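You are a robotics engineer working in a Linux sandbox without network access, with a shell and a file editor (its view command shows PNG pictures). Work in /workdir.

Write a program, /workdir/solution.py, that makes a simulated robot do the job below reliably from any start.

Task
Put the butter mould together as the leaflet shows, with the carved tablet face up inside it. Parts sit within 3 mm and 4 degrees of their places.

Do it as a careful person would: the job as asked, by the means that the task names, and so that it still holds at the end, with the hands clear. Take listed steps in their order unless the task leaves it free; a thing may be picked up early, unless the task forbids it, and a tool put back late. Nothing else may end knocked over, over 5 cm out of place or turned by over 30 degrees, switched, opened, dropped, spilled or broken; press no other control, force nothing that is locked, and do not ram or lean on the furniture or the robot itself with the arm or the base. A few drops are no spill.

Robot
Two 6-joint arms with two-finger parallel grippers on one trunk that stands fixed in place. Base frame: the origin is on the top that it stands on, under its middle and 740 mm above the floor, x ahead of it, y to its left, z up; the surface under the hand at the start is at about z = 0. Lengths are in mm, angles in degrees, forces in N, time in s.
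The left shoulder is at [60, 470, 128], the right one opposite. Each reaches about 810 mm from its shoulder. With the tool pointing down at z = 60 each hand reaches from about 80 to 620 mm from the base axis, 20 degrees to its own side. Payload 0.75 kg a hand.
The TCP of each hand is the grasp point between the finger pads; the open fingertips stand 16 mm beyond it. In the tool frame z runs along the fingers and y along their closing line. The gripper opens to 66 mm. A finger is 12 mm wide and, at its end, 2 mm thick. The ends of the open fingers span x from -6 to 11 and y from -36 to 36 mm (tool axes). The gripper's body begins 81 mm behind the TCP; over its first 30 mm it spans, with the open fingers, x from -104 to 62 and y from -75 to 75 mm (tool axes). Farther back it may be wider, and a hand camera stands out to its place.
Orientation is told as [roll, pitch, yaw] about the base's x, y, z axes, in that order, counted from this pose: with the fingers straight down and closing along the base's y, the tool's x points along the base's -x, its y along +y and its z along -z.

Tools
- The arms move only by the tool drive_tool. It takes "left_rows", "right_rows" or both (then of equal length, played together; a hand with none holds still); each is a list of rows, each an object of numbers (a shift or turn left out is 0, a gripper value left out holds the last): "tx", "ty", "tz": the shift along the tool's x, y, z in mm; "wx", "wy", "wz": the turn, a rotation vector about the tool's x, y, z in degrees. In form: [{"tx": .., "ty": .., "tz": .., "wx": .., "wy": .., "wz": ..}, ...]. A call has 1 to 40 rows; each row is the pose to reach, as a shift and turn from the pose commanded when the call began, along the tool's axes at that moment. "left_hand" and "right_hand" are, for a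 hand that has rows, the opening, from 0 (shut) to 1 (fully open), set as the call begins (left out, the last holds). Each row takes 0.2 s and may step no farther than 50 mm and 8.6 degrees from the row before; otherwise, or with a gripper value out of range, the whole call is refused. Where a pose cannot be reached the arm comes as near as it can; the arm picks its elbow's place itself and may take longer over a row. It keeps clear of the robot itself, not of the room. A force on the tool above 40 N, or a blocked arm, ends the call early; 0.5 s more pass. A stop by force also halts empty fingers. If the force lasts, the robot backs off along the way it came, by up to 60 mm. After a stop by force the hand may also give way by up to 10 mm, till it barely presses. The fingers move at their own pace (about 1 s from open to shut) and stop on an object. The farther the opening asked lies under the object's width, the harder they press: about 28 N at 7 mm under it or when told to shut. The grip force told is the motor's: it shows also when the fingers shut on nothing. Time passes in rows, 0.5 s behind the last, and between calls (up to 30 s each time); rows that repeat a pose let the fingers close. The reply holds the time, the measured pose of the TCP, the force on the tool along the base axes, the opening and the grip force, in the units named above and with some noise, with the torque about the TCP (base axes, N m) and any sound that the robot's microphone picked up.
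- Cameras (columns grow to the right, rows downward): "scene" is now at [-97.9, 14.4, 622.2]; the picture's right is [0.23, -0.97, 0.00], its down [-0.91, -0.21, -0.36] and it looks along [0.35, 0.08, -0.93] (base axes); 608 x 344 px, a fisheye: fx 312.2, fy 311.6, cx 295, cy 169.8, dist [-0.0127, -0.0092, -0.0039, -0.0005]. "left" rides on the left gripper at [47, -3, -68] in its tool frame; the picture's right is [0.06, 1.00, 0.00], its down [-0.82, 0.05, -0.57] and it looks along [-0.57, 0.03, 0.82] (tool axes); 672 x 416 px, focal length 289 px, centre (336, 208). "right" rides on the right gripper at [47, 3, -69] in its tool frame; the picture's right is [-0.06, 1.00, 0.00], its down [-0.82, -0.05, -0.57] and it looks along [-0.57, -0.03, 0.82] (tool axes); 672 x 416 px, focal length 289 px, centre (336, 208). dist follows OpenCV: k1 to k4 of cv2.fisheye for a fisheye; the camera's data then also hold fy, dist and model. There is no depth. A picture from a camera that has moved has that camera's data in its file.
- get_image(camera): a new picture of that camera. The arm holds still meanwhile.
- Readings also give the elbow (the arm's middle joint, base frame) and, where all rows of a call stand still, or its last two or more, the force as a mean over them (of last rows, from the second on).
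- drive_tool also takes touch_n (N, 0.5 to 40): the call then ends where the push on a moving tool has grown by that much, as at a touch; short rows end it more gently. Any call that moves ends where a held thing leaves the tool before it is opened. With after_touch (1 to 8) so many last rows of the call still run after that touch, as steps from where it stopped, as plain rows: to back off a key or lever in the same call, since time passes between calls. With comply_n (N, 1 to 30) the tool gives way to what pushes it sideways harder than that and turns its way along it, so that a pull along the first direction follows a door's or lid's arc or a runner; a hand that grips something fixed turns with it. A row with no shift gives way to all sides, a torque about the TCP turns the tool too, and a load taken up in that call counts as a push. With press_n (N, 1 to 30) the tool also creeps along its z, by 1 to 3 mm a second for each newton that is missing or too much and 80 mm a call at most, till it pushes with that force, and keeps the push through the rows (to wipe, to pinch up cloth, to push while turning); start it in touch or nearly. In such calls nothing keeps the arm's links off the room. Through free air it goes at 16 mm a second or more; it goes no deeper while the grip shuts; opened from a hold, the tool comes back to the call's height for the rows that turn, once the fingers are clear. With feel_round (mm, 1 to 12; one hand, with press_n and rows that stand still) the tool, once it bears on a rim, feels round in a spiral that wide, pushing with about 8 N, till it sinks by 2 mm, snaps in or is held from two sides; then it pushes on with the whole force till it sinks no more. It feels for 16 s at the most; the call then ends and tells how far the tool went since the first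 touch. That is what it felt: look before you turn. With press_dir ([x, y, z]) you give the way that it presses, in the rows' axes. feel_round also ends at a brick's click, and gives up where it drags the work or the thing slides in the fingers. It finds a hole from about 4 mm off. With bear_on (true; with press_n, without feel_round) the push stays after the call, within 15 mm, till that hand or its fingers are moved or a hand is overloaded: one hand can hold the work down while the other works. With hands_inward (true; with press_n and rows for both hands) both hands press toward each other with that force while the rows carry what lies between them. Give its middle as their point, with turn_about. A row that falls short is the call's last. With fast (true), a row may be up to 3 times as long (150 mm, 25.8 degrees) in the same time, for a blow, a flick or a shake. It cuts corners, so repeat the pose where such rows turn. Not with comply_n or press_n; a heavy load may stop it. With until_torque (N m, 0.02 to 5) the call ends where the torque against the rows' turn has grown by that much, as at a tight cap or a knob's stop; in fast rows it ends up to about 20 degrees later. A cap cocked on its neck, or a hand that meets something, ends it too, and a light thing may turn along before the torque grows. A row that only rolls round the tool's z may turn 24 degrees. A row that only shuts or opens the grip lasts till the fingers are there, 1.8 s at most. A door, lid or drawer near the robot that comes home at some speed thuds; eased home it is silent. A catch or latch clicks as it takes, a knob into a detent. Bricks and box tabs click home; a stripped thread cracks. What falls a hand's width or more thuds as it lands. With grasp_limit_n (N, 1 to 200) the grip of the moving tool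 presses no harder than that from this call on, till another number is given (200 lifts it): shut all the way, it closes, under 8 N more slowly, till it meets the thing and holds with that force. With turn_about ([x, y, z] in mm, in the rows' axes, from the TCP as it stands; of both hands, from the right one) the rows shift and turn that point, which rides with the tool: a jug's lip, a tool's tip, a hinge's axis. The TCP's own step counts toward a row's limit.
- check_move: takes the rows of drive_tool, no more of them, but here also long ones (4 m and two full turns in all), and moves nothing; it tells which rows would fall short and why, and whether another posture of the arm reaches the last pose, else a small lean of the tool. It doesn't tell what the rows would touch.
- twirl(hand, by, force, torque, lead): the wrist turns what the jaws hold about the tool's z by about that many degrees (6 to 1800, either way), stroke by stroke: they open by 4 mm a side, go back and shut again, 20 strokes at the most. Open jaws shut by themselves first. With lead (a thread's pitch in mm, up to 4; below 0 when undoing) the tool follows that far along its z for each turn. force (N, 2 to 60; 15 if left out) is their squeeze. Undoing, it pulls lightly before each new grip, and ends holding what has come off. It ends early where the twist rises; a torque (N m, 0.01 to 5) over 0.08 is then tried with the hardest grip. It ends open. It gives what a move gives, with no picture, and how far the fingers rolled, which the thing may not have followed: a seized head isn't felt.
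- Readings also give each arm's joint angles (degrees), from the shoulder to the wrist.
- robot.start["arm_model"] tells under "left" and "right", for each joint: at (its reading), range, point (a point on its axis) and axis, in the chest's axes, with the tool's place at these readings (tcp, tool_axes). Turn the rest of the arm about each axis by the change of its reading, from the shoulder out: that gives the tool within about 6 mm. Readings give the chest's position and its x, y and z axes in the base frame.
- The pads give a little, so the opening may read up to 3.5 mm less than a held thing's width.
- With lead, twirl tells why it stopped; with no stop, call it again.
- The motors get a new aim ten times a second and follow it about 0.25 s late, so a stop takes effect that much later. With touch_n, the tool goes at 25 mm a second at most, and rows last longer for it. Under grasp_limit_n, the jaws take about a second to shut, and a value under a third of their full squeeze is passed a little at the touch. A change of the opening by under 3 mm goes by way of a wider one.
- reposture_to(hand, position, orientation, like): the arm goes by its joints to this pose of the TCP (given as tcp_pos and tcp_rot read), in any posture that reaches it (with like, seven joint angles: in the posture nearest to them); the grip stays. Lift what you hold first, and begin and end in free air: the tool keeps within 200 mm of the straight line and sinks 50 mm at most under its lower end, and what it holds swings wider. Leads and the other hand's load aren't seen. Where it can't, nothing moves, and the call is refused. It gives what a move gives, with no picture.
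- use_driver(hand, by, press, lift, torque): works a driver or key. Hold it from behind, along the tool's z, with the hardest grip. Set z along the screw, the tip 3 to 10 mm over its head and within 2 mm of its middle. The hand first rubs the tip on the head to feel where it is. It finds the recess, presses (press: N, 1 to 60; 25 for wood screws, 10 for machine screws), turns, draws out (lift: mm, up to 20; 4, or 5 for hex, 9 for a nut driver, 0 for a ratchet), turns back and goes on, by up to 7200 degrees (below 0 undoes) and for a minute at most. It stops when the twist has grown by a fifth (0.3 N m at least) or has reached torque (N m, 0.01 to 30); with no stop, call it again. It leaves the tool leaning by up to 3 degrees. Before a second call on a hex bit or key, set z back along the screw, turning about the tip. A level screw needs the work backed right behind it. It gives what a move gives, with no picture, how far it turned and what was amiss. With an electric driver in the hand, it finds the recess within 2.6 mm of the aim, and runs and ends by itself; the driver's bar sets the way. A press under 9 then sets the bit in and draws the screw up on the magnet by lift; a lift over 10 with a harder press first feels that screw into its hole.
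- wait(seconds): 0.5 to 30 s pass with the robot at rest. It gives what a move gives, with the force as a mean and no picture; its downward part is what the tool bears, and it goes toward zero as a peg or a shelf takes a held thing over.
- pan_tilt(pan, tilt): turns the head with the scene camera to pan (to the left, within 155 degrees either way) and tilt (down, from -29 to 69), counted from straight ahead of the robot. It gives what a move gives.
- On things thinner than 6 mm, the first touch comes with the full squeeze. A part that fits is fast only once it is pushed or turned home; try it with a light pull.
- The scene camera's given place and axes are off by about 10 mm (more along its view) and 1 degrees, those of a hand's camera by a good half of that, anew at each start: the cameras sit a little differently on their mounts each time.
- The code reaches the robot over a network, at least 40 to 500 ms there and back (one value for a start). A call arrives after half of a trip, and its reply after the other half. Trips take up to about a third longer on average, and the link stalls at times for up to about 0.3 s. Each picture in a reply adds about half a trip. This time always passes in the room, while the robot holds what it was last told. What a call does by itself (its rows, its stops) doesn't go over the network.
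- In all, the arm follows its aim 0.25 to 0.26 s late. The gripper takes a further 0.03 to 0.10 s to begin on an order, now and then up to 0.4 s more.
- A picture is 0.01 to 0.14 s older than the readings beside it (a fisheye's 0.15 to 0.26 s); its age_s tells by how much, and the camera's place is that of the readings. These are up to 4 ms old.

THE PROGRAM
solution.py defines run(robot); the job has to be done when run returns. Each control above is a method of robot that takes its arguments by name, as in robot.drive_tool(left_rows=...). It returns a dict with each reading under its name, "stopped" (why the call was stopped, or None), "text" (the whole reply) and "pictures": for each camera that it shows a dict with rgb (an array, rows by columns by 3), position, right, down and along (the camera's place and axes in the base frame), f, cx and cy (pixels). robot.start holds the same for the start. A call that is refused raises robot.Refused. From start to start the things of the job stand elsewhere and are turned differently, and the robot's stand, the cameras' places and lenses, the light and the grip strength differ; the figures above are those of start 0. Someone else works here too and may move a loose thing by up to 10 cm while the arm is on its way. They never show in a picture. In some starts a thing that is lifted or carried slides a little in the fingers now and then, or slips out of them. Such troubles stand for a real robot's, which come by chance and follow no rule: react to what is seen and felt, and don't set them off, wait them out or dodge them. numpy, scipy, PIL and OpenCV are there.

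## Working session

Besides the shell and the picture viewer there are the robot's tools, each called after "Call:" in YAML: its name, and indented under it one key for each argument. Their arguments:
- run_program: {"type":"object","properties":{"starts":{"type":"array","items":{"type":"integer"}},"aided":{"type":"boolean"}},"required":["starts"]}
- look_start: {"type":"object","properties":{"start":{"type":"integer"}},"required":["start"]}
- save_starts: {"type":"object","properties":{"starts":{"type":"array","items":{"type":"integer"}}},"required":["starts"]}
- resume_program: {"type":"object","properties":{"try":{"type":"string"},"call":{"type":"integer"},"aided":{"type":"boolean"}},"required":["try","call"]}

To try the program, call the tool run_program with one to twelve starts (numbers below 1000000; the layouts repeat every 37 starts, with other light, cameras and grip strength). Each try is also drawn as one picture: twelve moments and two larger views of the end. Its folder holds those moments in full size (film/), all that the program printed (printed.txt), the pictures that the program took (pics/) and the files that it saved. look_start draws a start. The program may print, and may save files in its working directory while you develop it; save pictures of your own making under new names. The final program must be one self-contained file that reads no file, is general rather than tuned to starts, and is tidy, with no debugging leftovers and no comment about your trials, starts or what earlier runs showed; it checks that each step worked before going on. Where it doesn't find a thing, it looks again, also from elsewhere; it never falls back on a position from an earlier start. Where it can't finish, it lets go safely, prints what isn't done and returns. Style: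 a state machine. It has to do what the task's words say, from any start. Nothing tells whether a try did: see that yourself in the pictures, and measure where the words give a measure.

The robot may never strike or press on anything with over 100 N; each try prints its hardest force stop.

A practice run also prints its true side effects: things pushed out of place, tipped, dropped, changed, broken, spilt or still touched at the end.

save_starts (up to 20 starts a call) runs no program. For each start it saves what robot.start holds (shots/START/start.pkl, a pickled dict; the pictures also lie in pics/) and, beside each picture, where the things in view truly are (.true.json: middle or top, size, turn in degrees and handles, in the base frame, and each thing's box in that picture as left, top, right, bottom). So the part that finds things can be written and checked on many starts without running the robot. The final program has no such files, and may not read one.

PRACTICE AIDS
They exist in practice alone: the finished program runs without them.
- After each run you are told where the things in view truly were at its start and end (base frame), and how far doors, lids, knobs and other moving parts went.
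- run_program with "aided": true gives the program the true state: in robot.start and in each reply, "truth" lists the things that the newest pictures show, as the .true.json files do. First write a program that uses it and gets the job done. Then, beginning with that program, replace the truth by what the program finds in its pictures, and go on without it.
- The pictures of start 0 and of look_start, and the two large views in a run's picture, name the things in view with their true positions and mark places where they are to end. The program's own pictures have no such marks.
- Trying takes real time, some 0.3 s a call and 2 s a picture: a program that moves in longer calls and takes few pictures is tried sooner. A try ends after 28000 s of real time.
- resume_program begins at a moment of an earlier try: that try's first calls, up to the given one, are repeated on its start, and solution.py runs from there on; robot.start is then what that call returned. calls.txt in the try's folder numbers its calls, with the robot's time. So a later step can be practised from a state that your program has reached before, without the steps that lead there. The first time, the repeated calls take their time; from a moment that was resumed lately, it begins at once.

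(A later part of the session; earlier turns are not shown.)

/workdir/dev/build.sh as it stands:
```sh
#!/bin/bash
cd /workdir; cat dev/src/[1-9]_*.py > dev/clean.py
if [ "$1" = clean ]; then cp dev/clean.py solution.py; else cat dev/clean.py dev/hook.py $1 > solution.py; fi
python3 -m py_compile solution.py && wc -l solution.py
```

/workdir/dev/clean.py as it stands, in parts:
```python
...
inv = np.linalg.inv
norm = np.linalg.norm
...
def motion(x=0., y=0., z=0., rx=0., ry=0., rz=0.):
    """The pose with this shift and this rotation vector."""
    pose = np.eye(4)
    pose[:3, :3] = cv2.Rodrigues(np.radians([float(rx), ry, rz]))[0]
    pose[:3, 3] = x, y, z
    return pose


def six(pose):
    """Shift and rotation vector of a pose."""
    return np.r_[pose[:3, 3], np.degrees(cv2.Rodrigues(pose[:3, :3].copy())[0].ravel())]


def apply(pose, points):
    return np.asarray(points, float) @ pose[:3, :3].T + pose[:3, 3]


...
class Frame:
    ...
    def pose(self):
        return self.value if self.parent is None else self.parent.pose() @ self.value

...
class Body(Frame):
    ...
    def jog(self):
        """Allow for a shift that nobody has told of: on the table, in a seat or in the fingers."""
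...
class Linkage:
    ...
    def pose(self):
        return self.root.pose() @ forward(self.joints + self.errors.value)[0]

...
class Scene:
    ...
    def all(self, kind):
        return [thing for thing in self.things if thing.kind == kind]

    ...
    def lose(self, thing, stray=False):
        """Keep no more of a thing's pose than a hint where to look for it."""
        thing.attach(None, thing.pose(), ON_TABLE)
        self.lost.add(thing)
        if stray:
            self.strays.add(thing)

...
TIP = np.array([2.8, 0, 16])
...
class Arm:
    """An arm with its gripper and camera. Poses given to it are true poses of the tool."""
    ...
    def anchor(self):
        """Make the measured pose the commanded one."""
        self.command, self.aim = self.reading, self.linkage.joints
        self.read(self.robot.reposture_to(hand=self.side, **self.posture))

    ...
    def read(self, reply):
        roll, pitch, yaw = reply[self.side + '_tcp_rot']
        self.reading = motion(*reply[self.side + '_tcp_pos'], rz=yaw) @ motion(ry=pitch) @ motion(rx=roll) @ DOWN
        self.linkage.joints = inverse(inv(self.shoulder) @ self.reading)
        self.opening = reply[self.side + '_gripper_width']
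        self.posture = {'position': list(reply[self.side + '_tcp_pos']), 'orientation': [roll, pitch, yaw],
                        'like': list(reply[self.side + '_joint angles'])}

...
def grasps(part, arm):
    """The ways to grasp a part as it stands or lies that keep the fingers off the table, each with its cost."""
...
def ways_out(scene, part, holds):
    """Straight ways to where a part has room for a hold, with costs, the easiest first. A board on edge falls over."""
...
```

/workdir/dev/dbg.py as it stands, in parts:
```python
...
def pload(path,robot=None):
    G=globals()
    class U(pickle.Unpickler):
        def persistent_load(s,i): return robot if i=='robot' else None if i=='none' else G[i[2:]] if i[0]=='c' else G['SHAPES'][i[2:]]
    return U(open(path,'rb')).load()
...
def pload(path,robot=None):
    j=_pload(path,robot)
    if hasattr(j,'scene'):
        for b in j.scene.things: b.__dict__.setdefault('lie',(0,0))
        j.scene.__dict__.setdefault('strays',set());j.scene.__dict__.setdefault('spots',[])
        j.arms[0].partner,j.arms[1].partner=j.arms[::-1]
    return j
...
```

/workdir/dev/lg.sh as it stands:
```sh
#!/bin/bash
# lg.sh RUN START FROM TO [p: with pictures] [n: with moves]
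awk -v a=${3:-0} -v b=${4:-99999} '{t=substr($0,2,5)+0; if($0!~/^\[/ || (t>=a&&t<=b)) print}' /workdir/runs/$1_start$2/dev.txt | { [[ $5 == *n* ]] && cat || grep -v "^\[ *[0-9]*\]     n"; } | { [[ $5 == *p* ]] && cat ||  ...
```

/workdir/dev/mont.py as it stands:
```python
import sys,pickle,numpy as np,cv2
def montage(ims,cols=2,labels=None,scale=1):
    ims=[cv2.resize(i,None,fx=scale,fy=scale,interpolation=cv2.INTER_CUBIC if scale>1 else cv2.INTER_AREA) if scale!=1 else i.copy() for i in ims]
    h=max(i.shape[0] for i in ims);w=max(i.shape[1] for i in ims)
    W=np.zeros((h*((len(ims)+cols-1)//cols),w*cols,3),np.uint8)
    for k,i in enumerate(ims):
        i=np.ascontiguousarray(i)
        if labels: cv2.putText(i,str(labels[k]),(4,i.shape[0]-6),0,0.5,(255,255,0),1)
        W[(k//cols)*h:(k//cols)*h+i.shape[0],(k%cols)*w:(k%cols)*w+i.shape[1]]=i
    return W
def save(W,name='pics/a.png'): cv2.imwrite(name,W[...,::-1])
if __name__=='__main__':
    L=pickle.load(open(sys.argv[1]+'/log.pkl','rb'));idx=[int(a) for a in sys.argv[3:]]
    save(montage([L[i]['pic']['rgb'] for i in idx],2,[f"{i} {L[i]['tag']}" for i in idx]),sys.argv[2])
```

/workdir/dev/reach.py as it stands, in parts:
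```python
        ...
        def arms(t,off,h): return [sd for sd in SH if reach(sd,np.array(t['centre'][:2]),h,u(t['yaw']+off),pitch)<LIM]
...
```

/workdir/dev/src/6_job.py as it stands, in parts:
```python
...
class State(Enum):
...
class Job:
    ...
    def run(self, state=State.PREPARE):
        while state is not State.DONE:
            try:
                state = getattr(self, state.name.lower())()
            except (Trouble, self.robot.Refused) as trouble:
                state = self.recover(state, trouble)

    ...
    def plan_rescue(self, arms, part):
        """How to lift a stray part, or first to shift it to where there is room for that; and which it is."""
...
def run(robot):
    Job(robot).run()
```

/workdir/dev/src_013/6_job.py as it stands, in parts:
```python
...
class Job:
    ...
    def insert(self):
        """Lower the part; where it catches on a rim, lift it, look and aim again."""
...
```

```bash
cd /workdir; dev/build.sh; cat dev/src/4_arm.py
```

```text
2523 solution.py


# ---------------------------------------------------------------- arms

class Trouble(Exception):
    """A step didn't go as it should."""


class Missing(Trouble):
    """A thing isn't where it was believed to be."""


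ROW_KEYS = ('tx', 'ty', 'tz', 'wx', 'wy', 'wz')
FULL_OPENING = 66.
TIP = np.array([2.8, 0, 16])
FINGER_LINE = np.array([[18., 23.6, -34.6], [7.7, 2.1, 16], [7.7, 0, 16], [-2.1, 0, 16], [-21.9, 5.4, -40]])
HAND_BOXES = [[[-108, -36, -165], [62, 36, -81]], [[-36, -75, -115], [36, 75, -81]],
              [[-50, -50, -230], [50, 50, -115]], [[25, -25, -100], [75, 25, -58]]]
FINGER_BOXES = np.array([[[-4, 0, 8], [9, 5, 16]], [[-9, 0, -6], [12, 11, 8]], [[-20, 0, -34], [18, 24, -6]],
                         [[-25, 0, -81], [22, 45, -34]]])
SLACK = (.8, .8, .8, .25, .25, .25)
LONGEST_REACH, SHORTEST_REACH, FOLDED_ELBOW = 590., 135., 141.
FRICTION = np.array([.2, .7, .5, .35, .45, .3])
IDLE_JOINTS = np.array([1, 0, 0, 1, 0, 1])
SHAKE = (1.8, 1.8, -1.6, -1.6, 1.4, 1.4, -1.2, -1.2, 1., 1., -.8, -.8, 0)
CLEARANCE = 22.
DETOURS = ((-70, 0), (0, 90), (0, -90), (70, 0), (-140, 0), (0, 190), (0, -190))
SEEN = .55


def hand_boxes(opening):
    finger = FINGER_BOXES + [0, opening / 2, 0]
    return np.r_[HAND_BOXES, finger, np.sort(finger * [1, -1, 1], 1)]


def wrist_of(pose):
    return pose[..., :3, 3] - HAND * pose[..., :3, 2]


def distance(a, b):
    """How far a hand moves between two poses, with a degree counted as a mm and a half."""
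    step = six(inv(a) @ b)
    return norm(step[:3]) + 1.5 * norm(step[3:])


def short_steps(start, end):
    """Tool poses on the way between two sets of joint angles, no farther apart than a row may step."""
    a, b = forward(start)[0], forward(end)[0]
    step = six(inv(a) @ b)
    if norm(step[:3]) < 48 and norm(step[3:]) < 8.4 and abs(end - start).max() < 30:
        return [b]
    return short_steps(start, (start + end) / 2) + short_steps((start + end) / 2, end)


class Arm:
    """An arm with its gripper and camera. Poses given to it are true poses of the tool."""

    def __init__(self, robot, belief, scene, side):
        self.robot, self.scene, self.side = robot, scene, side
        self.outward = 1 if side == 'left' else -1
        self.shoulder = motion(60, 470 * self.outward, 128)
        self.linkage = Linkage(belief, self.shoulder)
        self.tool = Frame(belief, Frame(belief, self.linkage, np.eye(4), (.7, .3, .7, .2, .3, .2)), np.eye(4), SLACK)
        self.read(robot.start)
        picture = robot.start['pictures'][side]
        mount = inv(self.reading) @ camera_pose(picture)
        self.camera = Camera(belief, self.tool, mount, (3.5, 3, 6.5, .35, .35, .35), picture)
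        self.held, self.held_width = None, 0.
        self.partner, self.calibrated = None, False
        self.bias, self.trend, self.leeways = np.zeros(6), np.zeros(6), {}
        self.looked_from, self.picture = self.reading, Picture(picture['rgb'])
        self.anchor()

    def anchor(self):
        """Make the measured pose the commanded one."""
        self.command, self.aim = self.reading, self.linkage.joints
        self.read(self.robot.reposture_to(hand=self.side, **self.posture))

    def bend(self):
        """Draw a stretched arm in by its joints: rows can't tell which way its elbow has to go."""
        if self.stretch(self.reading) > LONGEST_REACH:
            goal = self.within_reach(self.reading)
            like = np.insert(inverse(inv(self.shoulder) @ goal), 2, 0)
            order = dict(self.posture, position=goal[:3, 3].tolist(), like=like.tolist())
            self.read(self.robot.reposture_to(hand=self.side, **order))
            self.anchor()

    def read(self, reply):
        roll, pitch, yaw = reply[self.side + '_tcp_rot']
        self.reading = motion(*reply[self.side + '_tcp_pos'], rz=yaw) @ motion(ry=pitch) @ motion(rx=roll) @ DOWN
        self.linkage.joints = inverse(inv(self.shoulder) @ self.reading)
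        self.opening = reply[self.side + '_gripper_width']
        self.posture = {'position': list(reply[self.side + '_tcp_pos']), 'orientation': [roll, pitch, yaw],
                        'like': list(reply[self.side + '_joint angles'])}

    def pose(self):
        return self.tool.pose()

    def joints_for(self, pose):
        """The joint readings at which the tool truly has this pose."""
        beyond = self.tool.parent.value @ self.tool.value
        joints = inverse(inv(self.linkage.root.pose()) @ pose @ inv(beyond)) - self.linkage.errors.value
        return wrap(joints)

    def stretch(self, poses):
        return norm(wrist_of(poses) - self.shoulder[:3, 3], axis=-1)

    def reaches(self, pose):
        joints = self.joints_for(pose)
        return self.stretch(pose) < LONGEST_REACH + 4 and (joints == np.clip(joints, *JOINT_RANGE)).all() \
            and self.leeway(pose) > 0

    def leeway(self, pose):
        """How much nearer to the arm's foot than at this pose the robot would let the hand go, up to 12 mm."""
        joints = self.joints_for(pose)
        key = joints.round(1).tobytes()
        if joints[2] > FOLDED_ELBOW and pose[2, 3] < 150 and key not in self.leeways:
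            toward = (self.shoulder - pose)[:2, 3] / norm((self.shoulder - pose)[:2, 3])
            way = list(np.linspace(self.linkage.joints, self.joints_for(motion(*toward * -60, 150) @ pose), 7)[1:])
            way += [self.joints_for(motion(*toward * nearer) @ pose) for nearer in (0, 4, 8, 12)]
            rows = self.rows([self.shoulder @ forward(joints + self.lead(joints, 0))[0] for joints in way])
            short = self.robot.check_move(**rows)['text'].partition('(')[0].replace(',', ' ').split()
            self.leeways[key] = 12 - 4 * sum(str(len(way) - back) in short for back in range(4))
        return self.leeways.get(key, 12)

    def within_reach(self, pose):
        """The pose, shifted toward or away from the shoulder and with the wrist eased if it is out of reach."""
        wrist = wrist_of(pose) - self.shoulder[:3, 3]
        radius = norm(wrist[:2])
        farthest = np.sqrt(max(LONGEST_REACH ** 2 - wrist[2] ** 2, SHORTEST_REACH ** 2))
        pose = motion(*wrist[:2] * (np.clip(radius, SHORTEST_REACH, farthest) / radius - 1)) @ pose
        joints = self.joints_for(pose)
        excess = joints[4] - JOINT_RANGE[1, 4] + 1
        if excess > 0:
            joints = joints + self.linkage.errors.value
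            beyond = self.tool.parent.value @ self.tool.value
            pose = self.linkage.root.pose() @ forward(joints - excess * np.eye(6)[4])[0] @ beyond
        return pose

    # ---- paths

    def chart(self, pose):
        """Place, lean and turn of a tool pose; the turn counts as the wrist has to make it."""
        axis = np.cross([0, 0, -1.], pose[:3, 2])
        lean = axis / (norm(axis) + 1e-12) * np.degrees(np.arctan2(norm(axis), -pose[2, 2]))
        turn = heading((inv(motion(0, 0, 0, *lean)) @ pose @ DOWN)[:, 0])
        joints = self.joints_for(pose)
        near = joints[0] - joints[5] - self.linkage.errors.value[5]
        return np.r_[pose[:3, 3], lean[:2], near + wrap(turn - near)]

    def line(self, corners, pace, turn_pace=7.):
        """Poses along straight legs between corners of the chart."""
        poses = []
        for a, b in zip(corners, corners[1:]):
            turn = norm(b[3:5] - a[3:5]) + abs(b[5] - a[5])
            count = int(np.ceil(max(norm(b[:3] - a[:3]) / pace, turn / turn_pace)))
            for u in np.linspace(a, b, count + 1)[1:]:
                poses.append(self.within_reach(motion(*u[:5]) @ motion(rz=u[5]) @ DOWN))
        return poses

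    def through(self, poses, pace, turn_pace):
        """Poses along straight legs between poses that lie close together."""
        corners = np.array([self.chart(pose) for pose in poses])
        corners[:, 5] = corners[0, 5] + wrap(corners[:, 5] - corners[0, 5])
        return self.line(corners, pace, turn_pace) or poses[-1:]

    def clearance(self, poses, opening):
        """How far the hand and what it holds keep from things and from the other hand, at each pose."""
        other = placed_boxes(self.partner.pose(), hand_boxes(self.partner.opening))
        poses, obstacles = np.asarray(poses), join_boxes([self.scene.obstacles(without=self.held), other])
        gap = gaps(poses, hand_boxes(opening), obstacles)
        if self.held is not None:
            gap = np.minimum(gap, gaps(poses @ self.held.value, self.held.shape.hulls, obstacles))
        return gap

    def route(self, goal, pace, margin):
        """The lowest way to the goal that keeps clear of things: up, across, maybe round, and down."""
        ends = self.pose(), goal
        overlap = np.clip(self.clearance(ends, self.opening), -30, 0)[:, None]
        start, end = map(self.chart, ends)
        middle, best = (start + end) / 2, (-np.inf, None)
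        detours = [np.r_[middle[:2] + shift, 0, middle[3:5], turn]
                   for shift in DETOURS for turn in (middle[5], start[5], end[5])]
        options = [(rise, None) for rise in range(0, 200, 20)]
        options += [(rise, via) for via in detours for rise in range(0, 200, 40)]
        for rise, via in sorted(options, key=lambda option: option[0] + 70 * (option[1] is not None)):
            corners = [np.r_[u[:2], max(start[2], end[2]) + rise, u[3:]] for u in (start, via, end) if u is not None]
            poses = self.line([start] + corners + [end], pace) or [goal]
            aside = np.array([[norm(pose[:2, 3] - other[:2, 3]) + 90 * norm(pose[:3, 0] - other[:3, 0])
                               for pose in poses] for other in ends])
            spare = self.clearance(poses, self.opening) - np.minimum(margin, (aside + overlap).min(0))
            spare = np.where(aside.min(0) > 4, spare, 0).min()
            if spare > best[0] and all(self.reaches(pose) for pose in poses[2::2]):
                best = spare, poses
                if spare >= 0:
                    break
        if best[0] < -margin * .6:
            raise Trouble('there is no clear way for the %s arm' % self.side)
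        return best[1]

    # ---- driving

    def rows(self, poses):
        steps = (six(inv(self.command) @ pose).tolist() for pose in poses)
        return {self.side + '_rows': [dict(zip(ROW_KEYS, step)) for step in steps]}

    def play(self, commands, opening=None, push=None):
        """Drive through commanded joint angles, in as few calls as the rows' limits allow."""
        poses, last = [], inverse(inv(self.shoulder) @ self.command)
        for joints in commands:
            poses += [self.shoulder @ pose for pose in short_steps(last, joints)]
            last = joints
        while poses:
            batch = list(itertools.takewhile(lambda pose: norm(six(inv(self.command) @ pose)[3:]) < 165, poses[:40]))
            order = self.rows(batch)
            if opening is not None:
                order[self.side + '_hand'] = float(np.clip(opening / FULL_OPENING, 0, 1))
            if push is not None:
                order.update(press_n=push, press_dir=list(map(float, -self.command[2, :3])))
            reply = self.robot.drive_tool(**order)
            self.read(reply)
            self.command, poses = batch[-1], poses[len(batch):]
            if reply['stopped']:
                self.command, self.aim = self.reading, self.linkage.joints
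            elif push is None and ('out of reach' in reply['text'] or distance(self.command, self.reading) > 80):
                self.anchor()
                raise Trouble('the %s arm did not follow' % self.side)
            if self.held is not None and opening is None and self.opening < self.held_width - 5:
                part, self.held = self.held, None
                self.scene.lose(part, stray=True)
                raise Trouble('the %s slipped from the fingers' % part.kind)
            if reply['stopped']:
                raise Trouble(reply['stopped'])

    def lead(self, joints, trend):
        """What a command must add to joint angles for sag, and for friction along the trend."""
        load = norm(forward(joints)[0][:2, 3]) / 330
        return self.bias + trend * FRICTION * [1, load, 1, 1, 1, 1] - [0, .9 * load, .35, 0, 0, 0]

    def follow(self, poses, shake=False, opening=None, push=None):
        """Drive through poses; a fading shake frees the joints that friction would hold off their aim."""
        targets = [self.joints_for(pose) for pose in poses]
        if shake:
            targets += targets[-1:] * (len(SHAKE) - len(targets))
        commands, last = [], self.linkage.joints
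        for i, joints in enumerate(targets):
            joints[5] = np.clip(last[5] + wrap(joints[5] - last[5]), *JOINT_RANGE[:, 5])
            self.trend = np.where(abs(joints - last) > .04, np.sign(joints - last), self.trend)
            left = len(targets) - i
            if shake and left <= len(SHAKE):
                self.trend = np.where(IDLE_JOINTS, SHAKE[-left], self.trend)
            commands.append(joints + self.lead(joints, self.trend))
            last = joints
        self.aim = targets[-1]
        self.play(commands + commands[-1:], opening, push)

    def press(self, poses, push):
        """Drive through poses while the tool sinks as far as this push takes it."""
        try:
            self.follow(poses, push=push)
        finally:
            self.anchor()

    def slide(self, goal, pace, shake=False):
        """Go straight to a pose near by."""
        self.follow(self.through([self.pose(), goal], pace, pace / 2), shake)

    def settle(self, goal, pace=4.):
        """Go straight to a pose in free air, and learn how far the joints lag there."""
        self.slide(goal, pace, shake=True)
        self.bias = np.clip(self.bias + .6 * np.clip(self.aim - self.linkage.joints, -1, 1), -1, 1)

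    def travel(self, goal, margin=CLEARANCE, opening=None):
        self.follow(self.route(goal, 42. if self.held is None else 28., margin), opening=opening)

    def rise(self, height, pace=6.):
        """Go straight up, and on if the arm sags."""
        goal = raised(self.pose(), height)
        self.slide(goal, pace)
        short = goal[2, 3] - self.pose()[2, 3]
        if short > max(2, height / 4):
            self.slide(raised(goal, short), pace)

    def sinks_to(self, goal):
        """Whether the tool gets as low as its goal; if friction holds it up, it is led on by what is missing."""
        short = self.pose()[2, 3] - goal[2, 3]
        if 2 < short < 7:
            self.slide(raised(goal, -short), 1.5)
        return self.pose()[2, 3] - goal[2, 3] < 3

    def withdraw(self, length):
        """Go back along the fingers."""
        self.slide(self.pose() @ motion(z=-length), 5.)

    def set_fingers(self, opening):
        joints = inverse(inv(self.shoulder) @ self.command)
        self.play([joints] * 2, opening)
        for _ in range(4):
            before = self.opening
            self.play([joints], opening)
            if abs(self.opening - before) < .6:
                break

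    def take(self, part, grasp, width):
        """Shut the fingers on a part and hang it on the tool; they centre it and turn it square."""
        error = six(inv(self.pose()) @ part.pose() @ grasp)
        self.set_fingers(0)
        if not width - 5 < self.opening < width + 3:
            raise Trouble('the fingers did not close on the %s' % part.kind)
        free = part.kind == 'rammer'
        self.held, self.held_width = part, self.opening
        part.attach(self.tool, motion(*error * [1, 0, 1, free, 1, free]) @ inv(grasp),
                    (1.5, .4, 1.5, 2.5 if free else .6, 1.5, 2.5 if free else .5), grasp @ motion(z=7))

    def rest_pose(self, swing=25):
        """A pose on the arm's own side, out of the head camera's way."""
        return self.shoulder @ motion(*apply(motion(rz=self.outward * swing), [260, 0, 125])) @ DOWN

    def park(self, swing=25):
        if distance(self.pose(), self.rest_pose(swing)) > 70:
            self.travel(self.rest_pose(swing))

    # ---- seeing

    def finger_lines(self):
        return [apply(self.pose(), (FINGER_LINE + [0, self.opening / 2, 0]) * [1, s, 1]) for s in BOTH]

    def finger_samples(self):
        points, directions = [], []
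        for sign, line in zip(BOTH, self.finger_lines()):
            for a, b, count in ((line[0], line[1], 30), (line[2], line[3], 8), (line[3], line[4], 30)):
                points.append(np.linspace(a, b, count + 4)[3:-1])
                directions.append(np.tile(-sign * (b - a) / norm(b - a), (count, 1)))
        points = np.concatenate(points)
        return edge_samples(self.camera, np.zeros(len(points), int), points, np.concatenate(directions), FINGER)

    def snap(self):
        return self.robot.get_image(camera=self.side)['pictures'][self.side]['rgb']

    def calibrate(self):
        """Learn where the camera sits on the hand from the fingers' outline at two openings."""
        before = self.camera.belief.snapshot()
        for opening in (FULL_OPENING, 16):
            self.set_fingers(opening)
            if fit(self.camera, Picture(self.snap()), [self.tool], self.finger_samples)[self.tool].share < .65:
                self.camera.belief.restore(before)
                return
        self.calibrated = True

    def finger_mask(self, size):
        mask = np.zeros(size, np.uint8)
        for sign, line in zip(BOTH, self.finger_lines()):
            pixels = self.camera.project(line)
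            sideways = self.camera.project(line[:1] + sign * 300 * self.pose()[:3, 1])
            downward = pixels[4] + 5 * (pixels[4] - pixels[3])
            outline = np.r_[sideways, pixels, [downward, [sideways[0, 0], downward[1]]]]
            cv2.fillPoly(mask, [np.rint(outline).astype(np.int32)], 1)
        return cv2.dilate(mask, np.ones((9, 9))) > 0

    def would_see(self, pose, thing):
        """How many edge points of a thing and of what it carries the camera would show from a pose."""
        joints, self.linkage.joints = self.linkage.joints, self.joints_for(pose)
        blank = Picture(self.picture.rgb, self.finger_mask(self.picture.mask.shape))
        group = [body for body in self.scene.known() if body.rides_on(thing)]
        count = len(body_samples(self.camera, blank, self.scene.known(), group, 3.5).owner)
        self.linkage.joints = joints
        return count

    def look(self, *needed):
        """Fit all that the hand camera shows; the needed things have to be where they are expected."""
        self.tool.fade(.95 * np.exp(-distance(self.looked_from, self.reading) / 250), SLACK)
        self.looked_from = self.reading
        rgb = self.snap()
        self.picture = Picture(rgb, self.finger_mask(rgb.shape[:2]))
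        before = self.camera.belief.snapshot()
        sights = observe(self.camera, self.picture, self.scene.known(), needed)
        for thing in needed:
            sight = pooled(sights, thing)
            if sight.share < SEEN or sight.count < 25:
                self.camera.belief.restore(before)
                raise Missing('the %s is not where it was seen' % thing.kind)
        for side in self.scene.all('side'):
            if side in sights and sights[side].share > SEEN and abs(side.grooves) < 3 and not side.fallen():
                self.find_grooves(side)
        return sights

    def scan(self, poses):
        """Look from each of some poses that lie close together; gives the camera's poses with the pictures."""
        self.travel(poses[0], margin=45, opening=FULL_OPENING)
        views = []
        for pose in poses:
            self.slide(pose, 7.)
            self.look()
            views.append((self.camera.pose(), self.picture))
        return views

    def find_grooves(self, side):
        """Weigh on which face a side has its grooves, by their dark mouths in its top edge."""
        eye = self.camera.pose()[:3, 3]
        for x in (-GROOVE_X, GROOVE_X):
            points = apply(side.pose(), [(x + dx, y, SIDE_HEIGHT + .1) for y in (4.5, -4.5, -.5) for dx in (-3, 0, 3)])
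            pixels = self.camera.project(points)
            if norm(points[0] - eye) < 260 and self.picture.shows(pixels).all() \
                    and (first_hits(self.scene.known(), eye, points) > 1).all():
                ahead, behind, middle = sample(self.picture.light, pixels.reshape(3, 3, 2)).mean(1)
                side.grooves += np.clip(4 * (abs(ahead - middle) - abs(behind - middle)) / middle, -1, 1)
        if side.grooves < 0:
            side.grooves = -side.grooves
            side.attach(side.parent, side.value @ HALF_TURN, (.7, .7, .2, 1, .1, .5))
```

Call:
run_program:
  starts: [184]
  aided: true

```text
start 184: the program ran to its end; ended at 600 s after 371 calls; force stops 0; side effects: none; picture: runs/043_start184/film.png
truly, at the start (base frame, mm): butter mould base middle [184.0, -162.0, 14.0], turned -67.0 degrees; carved tablet middle [186.0, -650.0, 9.0], turned -154.0 degrees; grooved side middle [156.0, 154.0, 38.0], turned -117.0 degrees; end board middle [339.0, 141.0, 34.0], turned -54.0 degrees; wooden clamp middle [469.0, -521.0, 23.0], turned 19.0 degrees; grooved side middle [206.0, 129.0, 38.0], turned -117.0 degrees; end board middle [396.0, 64.0, 34.0], turned -54.0 degrees; wooden clamp middle [183.0, -382.0, 23.0], turned -169.0 degrees; butter rammer middle [324.0, -389.0, 32.0], turned 102.0 degrees; end holder middle [368.0, 103.0, 8.0], turned -54.0 degrees; side holder middle [181.0, 141.0, 8.0], turned -117.0 degrees; leaflet middle [611.0, -137.0, 133.0], turned -79.0 degrees
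truly, at the end (base frame, mm): butter mould base middle [258.0, -31.0, 14.0], turned -136.0 degrees; carved tablet middle [257.0, -30.0, 30.0], turned 44.0 degrees; grooved side middle [235.0, -7.0, 51.0], turned -137.0 degrees; end board middle [297.0, 6.0, 55.0], turned -47.0 degrees; wooden clamp middle [204.0, -82.0, 76.0], turned 43.0 degrees; grooved side middle [280.0, -55.0, 51.0], turned 44.0 degrees; end board middle [218.0, -68.0, 55.0], turned -46.0 degrees; wooden clamp middle [311.0, 20.0, 76.0], turned 43.0 degrees; butter rammer middle [257.0, -29.0, 97.0], turned -136.0 degrees
The butter mould is together.
checks 57 cpu 31 real 905
```

```bash
cd /workdir; sed -n 98,119p runs/042_start184/calls.txt | tr '\n' ';'; ls runs/043_start184/st | sort -n | head -32 | tr '\n' ' '; W=160 dev/lg.sh 043 184 118 150 p
```

```text
98 114.4 s get_image;99 118.6 s drive_tool;100 118.7 s get_image;101 124.1 s drive_tool;102 124.2 s get_image;103 126.0 s drive_tool;104 129.4 s drive_tool;105 129.5 s get_image;106 133.1 s drive_tool;107 134.5 s drive_tool;108 135.4 s drive_tool;109 137.2 s drive_tool;110 139.2 s drive_tool;111 140.8 s drive_tool;112 141.7 s drive_tool;113 144.1 s drive_tool;114 149.1 s drive_tool;115 149.2 s get_image;116 152.5 s drive_tool;117 155.1 s drive_tool;118 155.2 s get_image;119 158.9 s drive_tool;4_prepare.pkl 21_survey.pkl 22_choose.pkl 22_inspect.pkl 24_grasp.pkl 32_carry.pkl 34_set_down.pkl 36_release.pkl 39_check.pkl 41_survey.pkl 43_choose.pkl 49_inspect.pkl 57_grasp.pkl 64_carry.pkl 82_aim.pkl 84_enter.pkl 89_seat.pkl 92_release.pkl 95_check.pkl 97_survey.pkl 99_choose.pkl 99_inspect.pkl 101_grasp.pkl 108_carry.pkl 110_aim.pkl 115_enter.pkl 120_seat.pkl 123_release.pkl 126_check.pkl 128_survey.pkl 130_choose.pkl 130_inspect.pkl [ 121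] HEAD 15 call 99 (0.1s) base:362/0.92 sh:240/0.77 eh:145/0.88 ramm:95/0.93 tabl:97/0.95 clam:86/0.79 clam:66/0.84 side:155/0.67 side:132/0.87 end:49/0.93 
[ 121] CHOOSE call 99
[ 121] plan left side cost 2.2 grasp [-20. 0. 53. 0. -16. 0.] at [146. 158. 6.] seat [ 0. -33. 19. 0. 0. 0.]
[ 121] INSPECT call 99 left side w 15.7
[ 127] pic 16 call 101 (0.4s) base:236/0.86 sh:207/1.00 eh:140/0.80 tabl:22/0.88 clam:54/0.84 side:287/0.69 *side:292/0.97 end:50/0.84 [16.2 4.3 13.4 -1.9 -5. 2
[ 127] plan left side cost 2.2 grasp [-20. 0. 53. 0. -16. 0.] at [147. 158. 6.] seat [ 0. -33. 19. 0. 0. 0.]
[ 127] GRASP call 101 left side w 66.1
[ 132] pic 17 call 104 (0.1s) base:180/0.86 sh:198/1.00 side:166/0.91 *side:279/0.98 [-0. -1. 0.7 -0.2 0. 0.1]
[ 138] TAKE left side miss [-0.8 0.8 0. -0. 0. 0.2] w 13.2 F [-0. 1. 3.]
[ 140] CARRY call 108 left side w 13.2
[ 143] pic 18 call 110 (0.3s) *side:246/0.76 *base:145/0.99 sh:215/0.96 tabl:49/1.00 side:211/0.91 [ 0.4 -0.5 1.3 -0.6 -0.1 0.1] [ 2.3 -0.8 1.1 0. -0. -0.2]
[ 143] in hand [ 0.3 -0. -1.3 0.5 -0.1 -0.3] errors [-1.4 0.6 0.1 5.3 0.2 0.2]
[ 143] AIM call 110 left side w 13.2
[ 147] pic 19 call 112 (0.2s) *side:248/0.76 *base:159/1.00 sh:141/0.93 tabl:52/1.00 side:227/0.92 [ 0.1 0.2 -0.1 0.2 -0. -0. ] [ 0.2 -0.1 -0.1 -0. -0. 0. ]
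```

```bash
cd /workdir; cat > dev/x6.py <<'E'
RESUME='043_start184/st/108_carry.pkl'
def experiment(job):
    arm=job.plan.arm;part,arm.held=arm.held,None;job.scene.lose(part,stray=True)
    for a in job.arms: a.read(job.robot.start);a.anchor()
    job.scene.base.jog()
    job.tries[1]=LIMIT if 'LIMIT' in globals() else 0
    job.run(State.RETREAT)
E
(cat dev/x6.py; echo "LIMIT=12") > /tmp/x.py; dev/build.sh /tmp/x.py
```

```text
2531 solution.py
```

Call:
resume_program:
  try: "042_start184"
  call: 112
  aided: true

```text
start 184: the program ran to its end; ended at 588 s after 255 calls; force stops 0; side effects: none; picture: runs/044_start184/film.png
truly, at the start (base frame, mm): butter mould base middle [184.0, -162.0, 14.0], turned -67.0 degrees; carved tablet middle [186.0, -650.0, 9.0], turned -154.0 degrees; grooved side middle [156.0, 154.0, 38.0], turned -117.0 degrees; end board middle [339.0, 141.0, 34.0], turned -54.0 degrees; wooden clamp middle [469.0, -521.0, 23.0], turned 19.0 degrees; grooved side middle [206.0, 129.0, 38.0], turned -117.0 degrees; end board middle [396.0, 64.0, 34.0], turned -54.0 degrees; wooden clamp middle [183.0, -382.0, 23.0], turned -169.0 degrees; butter rammer middle [324.0, -389.0, 32.0], turned 102.0 degrees; end holder middle [368.0, 103.0, 8.0], turned -54.0 degrees; side holder middle [181.0, 141.0, 8.0], turned -117.0 degrees; leaflet middle [611.0, -137.0, 133.0], turned -79.0 degrees
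truly, at the end (base frame, mm): butter mould base middle [260.0, -29.0, 14.0], turned -135.0 degrees; carved tablet middle [260.0, -28.0, 30.0], turned 44.0 degrees; grooved side middle [190.0, 154.0, 39.0], turned -117.0 degrees; end board middle [339.0, 141.0, 34.0], turned -54.0 degrees; wooden clamp middle [469.0, -521.0, 23.0], turned 19.0 degrees; grooved side middle [213.0, 125.0, 38.0], turned -117.0 degrees; end board middle [396.0, 64.0, 34.0], turned -54.0 degrees; wooden clamp middle [183.0, -382.0, 23.0], turned -169.0 degrees; butter rammer middle [324.0, -389.0, 32.0], turned 102.0 degrees
588s SEARCH side not found: side, side
Held up in state SEARCH: not found: side, side.
Not in place: side, side, end, end, clamp, clamp, rammer (not found: side, side).
checks 9 cpu 88 real 729
```

```bash
cd /workdir; W=220 dev/lg.sh 044 184 0 600 p | grep -v " pic " | head -70; ls runs/044_start184/ov/*relief* | head -20
```

```text
[ 143] RETREAT call 110 left side w 39.9
[ 148] SURVEY call 113
[ 153] HEAD 1 call 115 (0.2s) base:362/0.92 sh:286/0.62 eh:145/0.86 ramm:95/0.89 tabl:97/0.95 clam:85/0.84 clam:66/0.85 side:130/0.23 end:48/0.94 end:47/0.82
[ 153] HEAD 2 call 115 (0.2s) base:363/0.91 sh:285/0.63 eh:145/0.86 ramm:95/0.90 tabl:97/0.95 clam:84/0.83 clam:66/0.85 side:131/0.32 end:48/0.94 end:47/0.82
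[ 159] HEAD 3 call 118 (0.0s) base:363/0.92 eh:145/0.90 ramm:95/0.91 tabl:97/0.95 clam:84/0.86 clam:66/0.84 end:48/0.90 end:47/0.84
[ 159] HEAD 4 call 118 (0.2s) base:363/0.92 sh:285/0.64 eh:146/0.92 ramm:95/0.91 tabl:96/0.94 clam:84/0.84 clam:66/0.84 side:130/0.35 end:48/0.90 end:47/0.84
[ 159] SEARCH call 118
[ 173] LOCATE 41814 (array([165., 168., 27.]), array([-0.01, -0.83, -0.55])) 0.9s
[ 173] PLACE side False merits [0.31 0.26 0.23 0.17] centre [151. 159. 61.] up [-0.02 -0. 1. ] (-90, 0) true ([190.0, 155.0, 39.0], 56)
[ 182] LOCATE 36033 (array([181., 162., 35.]), array([ 0.03, -0.82, -0.57])) 0.8s
[ 193] LOCATE 35266 (array([176., 163., 33.]), array([-0.06, 0.82, -0.57])) 0.9s
[ 193] PLACE side False merits [0.27 0.3 0.4 0.38] centre [151. 159. 61.] up [-0.02 -0. 1. ] (90, 0) true ([190.0, 155.0, 39.0], 56)
[ 204] LOCATE 36383 (array([175., 165., 31.]), array([0.09, 0.8 , 0.59])) 1.0s
[ 215] LOCATE 33493 (array([179., 162., 35.]), array([-0.03, -0.82, 0.57])) 1.0s
[ 215] PLACE side False merits [0.44 0.38 0.38 0.46] centre [151. 159. 61.] up [-0.02 -0. 1. ] (-90, 0) true ([190.0, 155.0, 39.0], 56)
[ 226] LOCATE 41644 (array([171., 166., 30.]), array([0.04, 0.82, 0.57])) 0.9s
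[ 226] PLACE side False merits [0.27 0.27 0.23 0.15] centre [151. 159. 61.] up [-0.02 -0. 1. ] (90, 0) true ([190.0, 155.0, 39.0], 56)
[ 236] LOCATE 53137 (array([368., 116., 11.]), array([-0.05, -0.99, 0.1 ])) 0.7s
[ 245] LOCATE 19878 (array([138., 151., 84.]), array([-0.13, 0.99, -0.01])) 1.0s
[ 255] LOCATE 41330 (array([179., 160., 36.]), array([-0. , 0.82, 0.57])) 0.9s
[ 255] PLACE side True merits [0.72 0.98 0.45 0.38] centre [179. 160. 36.] up [ 0. -0.82 0.57] (-90, 0) true ([190.0, 155.0, 39.0], 56)
[ 262] CHOOSE call 184
[ 262] plan left side cost 20.9 grasp [ 0. -23. 39. 56. 56. -77.] at [159. 172. 21.] seat [ 17. 220. 21. -35. 57. -105.]
[ 262] INSPECT call 189 left side w 66.2
[ 288] PLACE side True merits [1. 0.48 0.38 0.57] centre [183. 160. 39.] up [ 0. -0.83 0.55] (-90, 0) true ([190.0, 155.0, 39.0], 56)
[ 288] plan left side cost 20.9 grasp [ -0. -23. 39. 56. 56. -77.] at [159. 171. 21.] seat [ 46. 271. 21. -35. 57. -105.]
[ 288] DRAG call 197 left side w 66.2
[ 323] SURVEY call 207
[ 332] HEAD 36 call 210 (0.1s) base:363/0.90 sh:288/0.64 eh:145/0.88 ramm:95/0.90 tabl:96/0.93 clam:85/0.84 clam:66/0.84 side:130/0.22 end:49/0.89 end:47/0.82
[ 332] HEAD 37 call 210 (0.2s) base:363/0.91 sh:288/0.63 eh:145/0.88 ramm:95/0.90 tabl:96/0.93 clam:85/0.81 clam:66/0.84 side:130/0.28 end:49/0.91 end:47/0.82
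[ 338] HEAD 38 call 213 (0.0s) base:363/0.92 eh:145/0.88 ramm:95/0.91 tabl:96/0.94 clam:85/0.84 clam:66/0.84 end:49/0.93 end:47/0.84
[ 338] HEAD 39 call 213 (0.2s) base:363/0.91 sh:288/0.63 eh:145/0.89 ramm:95/0.91 tabl:96/0.94 clam:85/0.84 clam:66/0.84 side:130/0.28 end:49/0.93 end:47/0.84
[ 345] HEAD 40 call 216 (0.0s) base:363/0.90 eh:145/0.86 ramm:95/0.88 tabl:96/0.94 clam:85/0.79 clam:66/0.83 end:49/0.91 end:47/0.82
[ 345] HEAD 41 call 216 (0.2s) base:362/0.91 sh:288/0.64 eh:145/0.86 ramm:95/0.88 tabl:96/0.94 clam:85/0.79 clam:66/0.83 side:130/0.29 end:49/0.91 end:47/0.82
[ 345] SEARCH call 216
[ 356] LOCATE 11990 (array([164., 169., 27.]), array([-0.05, 0.83, -0.56])) 0.9s
[ 367] LOCATE 42042 (array([184., 161., 41.]), array([-0.12, 0.82, -0.57])) 0.9s
[ 367] PLACE side False merits [0.1 0.12 0.13 0.07] centre [ 92. 239. 39.] up [ 0. -0.83 0.55] (90, 0) true ([190.0, 154.0, 39.0], 56)
[ 378] LOCATE 54624 (array([181., 155., 38.]), array([-0.02, -0.82, -0.57])) 1.0s
[ 387] LOCATE 36967 (array([165., 164., 27.]), array([-0.02, -0.84, 0.54])) 1.0s
[ 387] PLACE side False merits [0.11 0.12 0.19 0.16] centre [ 92. 239. 39.] up [ 0. -0.83 0.55] (-90, 0) true ([190.0, 154.0, 39.0], 56)
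[ 397] LOCATE 13057 (array([210., 161., 53.]), array([ 0.2 , -0.84, 0.51])) 1.0s
[ 408] LOCATE 54173 (array([176., 144., 42.]), array([ 0.01, -0.84, -0.54])) 1.0s
[ 408] PLACE side False merits [0.32 0.24 0.34 0.42] centre [ 92. 239. 39.] up [ 0. -0.83 0.55] (-90, 0) true ([190.0, 154.0, 39.0], 56)
[ 418] LOCATE 12394 (array([189., 154., 47.]), array([ 0.27, -0.85, 0.46])) 0.9s
[ 433] LOCATE 37274 (array([194., 139., 51.]), array([-0. , 0.84, 0.55])) 1.0s
[ 433] PLACE side False merits [0.24 0.24 0.24 0.31] centre [ 92. 239. 39.] up [ 0. -0.83 0.55] (90, 0) true ([190.0, 154.0, 39.0], 56)
[ 447] LOCATE 52183 (array([308., 20., 23.]), array([-0.05, 0.93, -0.36])) 0.6s
[ 447] PLACE side False merits [0.16 0.22 0.16 0.19] centre [ 92. 239. 39.] up [ 0. -0.83 0.55] (90, 0) true ([190.0, 154.0, 39.0], 56)
[ 456] LOCATE 13106 (array([168., 171., 28.]), array([ 0.02, -0.68, -0.73])) 0.7s
[ 461] HEAD 72 call 291 (0.0s) base:362/0.92 eh:145/0.87 ramm:95/0.90 tabl:96/0.94 clam:85/0.75 clam:66/0.84 end:48/0.91 end:47/0.84
[ 461] HEAD 73 call 291 (0.2s) base:362/0.92 sh:288/0.65 eh:145/0.87 ramm:95/0.90 tabl:96/0.94 clam:85/0.75 clam:66/0.84 side:130/0.30 end:48/0.91 end:47/0.82
[ 470] LOCATE 48016 (array([178., 149., 37.]), array([-0.03, -0.55, 0.83])) 0.7s
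[ 470] PLACE side holder False merits [0.36 0.3 ] centre [174. 147. 8.] up [0. 0. 1.] (0, 0) true ([181.0, 141.0, 8.0], 0)
[ 480] LOCATE 34167 (array([177., 145., 38.]), array([-0.03, -0.55, -0.84])) 0.8s
[ 491] LOCATE 38485 (array([177., 149., 36.]), array([-0.02, 0.54, 0.84])) 0.8s
[ 491] PLACE side holder False merits [0.35 0.33] centre [174. 147. 8.] up [0. 0. 1.] (0, 0) true ([181.0, 141.0, 8.0], 0)
[ 509] LOCATE 4041 (array([ -79., -673., 100.]), array([ 0.44, 0.04, -0.9 ])) 0.8s
[ 518] LOCATE 4433 (array([-175., -480., 58.]), array([ 0.03, -1. , -0.08])) 0.8s
[ 541] LOCATE 48032 (array([177., 142., 38.]), array([ 0.02, 0.54, -0.84])) 0.8s
[ 541] PLACE side holder False merits [0.2 0.29] centre [174. 147. 8.] up [0. 0. 1.] (0, 0) true ([181.0, 141.0, 8.0], 0)
[ 553] LOCATE 52695 (array([248., -19., 24.]), array([-0. , -0.02, -1. ])) 0.8s
[ 562] LOCATE 65705 (array([184., 172., 35.]), array([ 0.01, -0.55, 0.83])) 0.9s
[ 578] LOCATE 27751 (array([198., 178., 40.]), array([ 0. , -0.52, -0.85])) 0.9s
[ 578] PLACE side holder False merits [0.23 0.2 ] centre [174. 147. 8.] up [0. 0. 1.] (0, 0) true ([181.0, 141.0, 8.0], 0)
[ 588] HEAD 101 call 363 (0.0s) base:362/0.92 eh:145/0.89 ramm:95/0.90 tabl:96/0.94 clam:85/0.81 clam:66/0.84 end:48/0.92 end:47/0.84
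[ 588] HEAD 102 call 363 (0.2s) base:362/0.92 sh:288/0.64 eh:145/0.89 ramm:95/0.90 tabl:96/0.94 clam:85/0.81 clam:66/0.84 side:130/0.27 end:48/0.91 end:47/0.84
[ 588] RECOVER call 363 left side w 65.6 Trouble('not found: side, side')
[ 588] PUT_DOWN call 363 left side w 65.6
[ 588] FINISH call 363
runs/044_start184/ov/007_relief.jpg
runs/044_start184/ov/010_relief.jpg
runs/044_start184/ov/013_relief.jpg
runs/044_start184/ov/016_relief.jpg
runs/044_start184/ov/019_relief.jpg
runs/044_start184/ov/022_relief.jpg
runs/044_start184/ov/025_relief.jpg
runs/044_start184/ov/028_relief.jpg
runs/044_start184/ov/031_relief.jpg
runs/044_start184/ov/044_relief.jpg
runs/044_start184/ov/047_relief.jpg
runs/044_start184/ov/050_relief.jpg
runs/044_start184/ov/053_relief.jpg
runs/044_start184/ov/056_relief.jpg
runs/044_start184/ov/059_relief.jpg
runs/044_start184/ov/062_relief.jpg
runs/044_start184/ov/065_relief.jpg
runs/044_start184/ov/068_relief.jpg
runs/044_start184/ov/071_relief.jpg
runs/044_start184/ov/076_relief.jpg
```

```bash
cd /workdir; cat dev/env.py; ls runs/044_start184/st; sed -n 1,400p dev/src/1_geometry.py | grep -n "RACKS\|BOARDS\|'side\|'end\|^def \|^class \|SEATS\|UPRIGHT" ; grep -n -A22 "^def gaps" dev/src/1_geometry.py
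```

```text
import glob as _g
for _f in sorted(_g.glob('/workdir/dev/src/[1-9]_*.py')): exec(open(_f).read())
exec(open('/workdir/dev/dbg.py').read())
def gam(rgb,g=.6): return (255*(rgb/255.)**g).astype(np.uint8)
def loadpic(run,n):
    d=glob.glob(f'/workdir/runs/{run}')[0]
    cam,bodies,needed,kw,m=pload(f'{d}/ov/{n:03d}.pkl');rgb=cv2.imread(f'{d}/ov/{n:03d}.png')[...,::-1].copy()
    mask=np.unpackbits(m)[:rgb.shape[0]*rgb.shape[1]].reshape(rgb.shape[:2])>0
    return cam,bodies,needed,kw,Picture(rgb,mask),rgb
110_retreat.pkl
113_survey.pkl
118_search.pkl
184_choose.pkl
189_inspect.pkl
197_drag.pkl
207_survey.pkl
216_search.pkl
363_finish.pkl
363_put_down.pkl
23:def motion(x=0., y=0., z=0., rx=0., ry=0., rz=0.):
31:def six(pose):
36:def apply(pose, points):
40:def adjoint(pose):
49:def wrap(angle):
53:def heading(vector):
57:def planar(x, y, yaw):
61:def raised(pose, height):
65:def ramp(value, low, high):
79:def block(length, width, bottom, top, x=0., y=0.):
83:class Shape:
181:    'side': Shape([block(184, 14, 0, SIDE_HEIGHT)],
184:    'end': Shape([block(61, 10, 0, 56)]),
187:    'side holder': Shape([block(210, 100, 0, 16)], [block(187, 17, 6, 16, y=s * 28) for s in BOTH]),
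188:    'end holder': Shape([block(190, 46, 0, 16)], [block(63, 13, 6, 16, x=s * 48) for s in BOTH]),
190:RACKS = {'side holder': ('side', [motion(y=s * 28, z=6) for s in BOTH]),
191:         'end holder': ('end', [motion(x=s * 48, z=6) for s in BOTH])}
192:BOARDS = ('side', 'end', 'clamp')
194:UPRIGHT, UPSIDE_DOWN, ON_END, FLAT = (0, 0), (180, 0), ((0, 90), (0, -90)), ((90, 0), (-90, 0))
197:SEATS = {
199:    'side': [motion(y=-SLOT_Y, z=SLOT_FLOOR), motion(y=SLOT_Y, z=SLOT_FLOOR) @ HALF_TURN],
200:    'end': [motion(x=s * GROOVE_X, z=BASE_TOP, rz=90) for s in BOTH],
206:def corners_of(box):
210:def placed_boxes(pose, boxes):
216:def join_boxes(sets):
220:def gaps(poses, boxes, obstacles):
241:def forward(joints):
251:def inverse(pose):
220:def gaps(poses, boxes, obstacles):
221-    """For each pose, a lower bound on the distance between the boxes on it and the obstacles."""
222-    poses, boxes = np.asarray(poses), np.asarray(boxes, float)
223-    centres, axes, halves = obstacles
224-    turn, half = poses[:, :3, :3], (boxes[:, 1] - boxes[:, 0]) / 2
225-    between = (boxes.mean(1) @ turn.transpose(0, 2, 1) + poses[:, None, :3, 3])[:, :, None] - centres
226-    spread = abs(np.einsum('pia,oib->poab', turn, axes))
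227-    own = abs(np.einsum('pnoi,pia->pnoa', between, turn)) - half[:, None] \
228-        - np.einsum('poab,ob->poa', spread, halves)[:, None]
229-    other = abs(np.einsum('pnoi,oib->pnob', between, axes)) - halves - np.einsum('poab,na->pnob', spread, half)
230-    return np.maximum(own.max(-1), other.max(-1)).min((1, 2))
231-
232-
233-# ---------------------------------------------------------------- kinematics
234-
235-UPPER_ARM, FOREARM, HAND = np.array([59.55, 0, 300]), 300., 199.75
236-LINKS = ((np.zeros(3), 2), (np.zeros(3), 1), (UPPER_ARM, 1), (np.array([0, 0, FOREARM]), 2),
237-         (np.zeros(3), 1), (np.zeros(3), 2))
238-JOINT_RANGE = np.array([[-150, -85, 28, -95, -95, -168], [150, 68, 163, 95, 122, 168]])
239-
240-
241-def forward(joints):
242-    """The tool's pose from the shoulder, and its motion for a degree of each joint."""
```

```bash
cd /workdir; cat > dev/t_lean.py <<'E'
exec(open('/workdir/dev/env.py').read())
Arm.leeway=lambda s,p:12
class R: Refused=KeyError
j=pload('/workdir/runs/044_start184/st/197_drag.pkl',R)
sc=j.scene;part=j.plan.part;rack=sc.all('side holder')[0];sc.lost.discard(rack)
print('rack',six(rack.pose()),'stray in rack',six(inv(rack.pose())@part.pose()))
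twin=[s for s in sc.all('side') if s is not part][0];print('twin',six(twin.value))
for lean in (0,14):
    sg=-np.sign(twin.value[1,3]*twin.value[1,1]);twin.value=twin.value@motion(rx=sg*lean)
    print('twin centre',apply(twin.pose(),[0,0,32]))
    j.shifts=[]
    for k in range(3):
        try:
            p,s=j.plan_rescue(j.arms,part)
            print(lean,s,p.arm.side,round(p.cost,1),'tip',apply(inv(rack.pose())@part.pose()@p.grasp,TIP),'way',(p.seat-part.pose())[:3,3]@rack.pose()[:3,:3]);j.shifts.append(p)
        except Trouble as e:print(lean,e);break
    for c,w in ways_out(sc,part,[g for g,c in grasps(part,j.arms[0]) if c<2])[:400]:
        d=(w[-1]-w[0])[:3,3]@rack.pose()[:3,:3]
        if abs(d[0])>.95*norm(d):print('  ',round(c,1),d)
E
python3 dev/t_lean.py; python3 - <<'E'
import sys;sys.path.insert(0,'/workdir/dev')
from mont import *
d='/workdir/runs/044_start184/ov/'
N=['007_relief','013_relief','031_relief','033','034','035']
save(montage([cv2.imread(d+n+'.jpg')[...,::-1] for n in N],2,N),'/workdir/pics/a.png')
E
```

```text
rack [174.   146.58   0.02   0.06  -0.01  63.6 ] stray in rack [  15.35   24.9    21.13    0.21   85.2  -158.49]
twin [   0.21  -27.99    5.95    0.12   -0.59 -179.95]
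twin centre [198.98 134.34  37.95]
0 State.DRAG left 20.9 tip [15.3  -1.79 47.17] way [ 38.86 144.88  -0.14]
0 State.DRAG left 20.9 tip [15.3  -1.79 47.17] way [-38.78 144.9   -0.08]
0 State.DRAG left 23.3 tip [15.3  -1.79 47.17] way [218.13  28.66  -0.17]
   5.5 [218.13  28.66  -0.17]
   5.5 [212.52  56.88  -0.19]
   5.5 [220.    -0.06  -0.15]
   12.3 [144.9   38.78  -0.13]
   12.3 [148.72  19.54  -0.12]
   12.3 [150.    -0.04  -0.11]
   16.0 [96.6  25.86 -0.09]
   19.6 [100.    -0.03  -0.07]
   20.4 [99.15 13.03 -0.08]
   31.4 [-150.      0.04    0.11]
   44.2 [-100.      0.03    0.07]
   45.9 [-99.14  13.08   0.06]
   46.1 [-96.59  25.91   0.05]
   53.5 [-148.71   19.62    0.09]
   54.8 [28.98  7.76 -0.03]
   54.8 [29.74  3.91 -0.02]
   54.8 [30.   -0.01 -0.02]
   55.0 [-28.98   7.77   0.01]
   55.0 [-29.74   3.92   0.02]
   55.0 [-30.     0.01   0.02]
   55.5 [59.49  7.82 -0.05]
   55.5 [60.   -0.02 -0.04]
   55.8 [-59.48   7.85   0.04]
   55.8 [-60.     0.02   0.04]
   56.0 [29.74 -3.92 -0.02]
   56.1 [-29.74  -3.91   0.02]
   60.9 [28.98 -7.77 -0.01]
   60.9 [-28.98  -7.76   0.03]
   61.8 [57.96 15.51 -0.05]
   61.8 [-59.49  -7.82   0.05]
   61.8 [59.48 -7.85 -0.04]
   68.0 [-57.95  15.55   0.03]
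   79.5 [-220.      0.06    0.15]
twin centre [205.92 130.9   37.05]
14 State.DRAG left 18.9 tip [15.3  -1.79 47.17] way [-38.78 144.9   -0.08]
14 State.DRAG left 18.9 tip [15.3  -1.79 47.17] way [ 38.86 144.88  -0.14]
14 State.DRAG left 20.7 tip [15.3  -1.79 47.17] way [212.52  56.88  -0.19]
   5.5 [212.52  56.88  -0.19]
   5.5 [220.    -0.06  -0.15]
   5.5 [218.13  28.66  -0.17]
```

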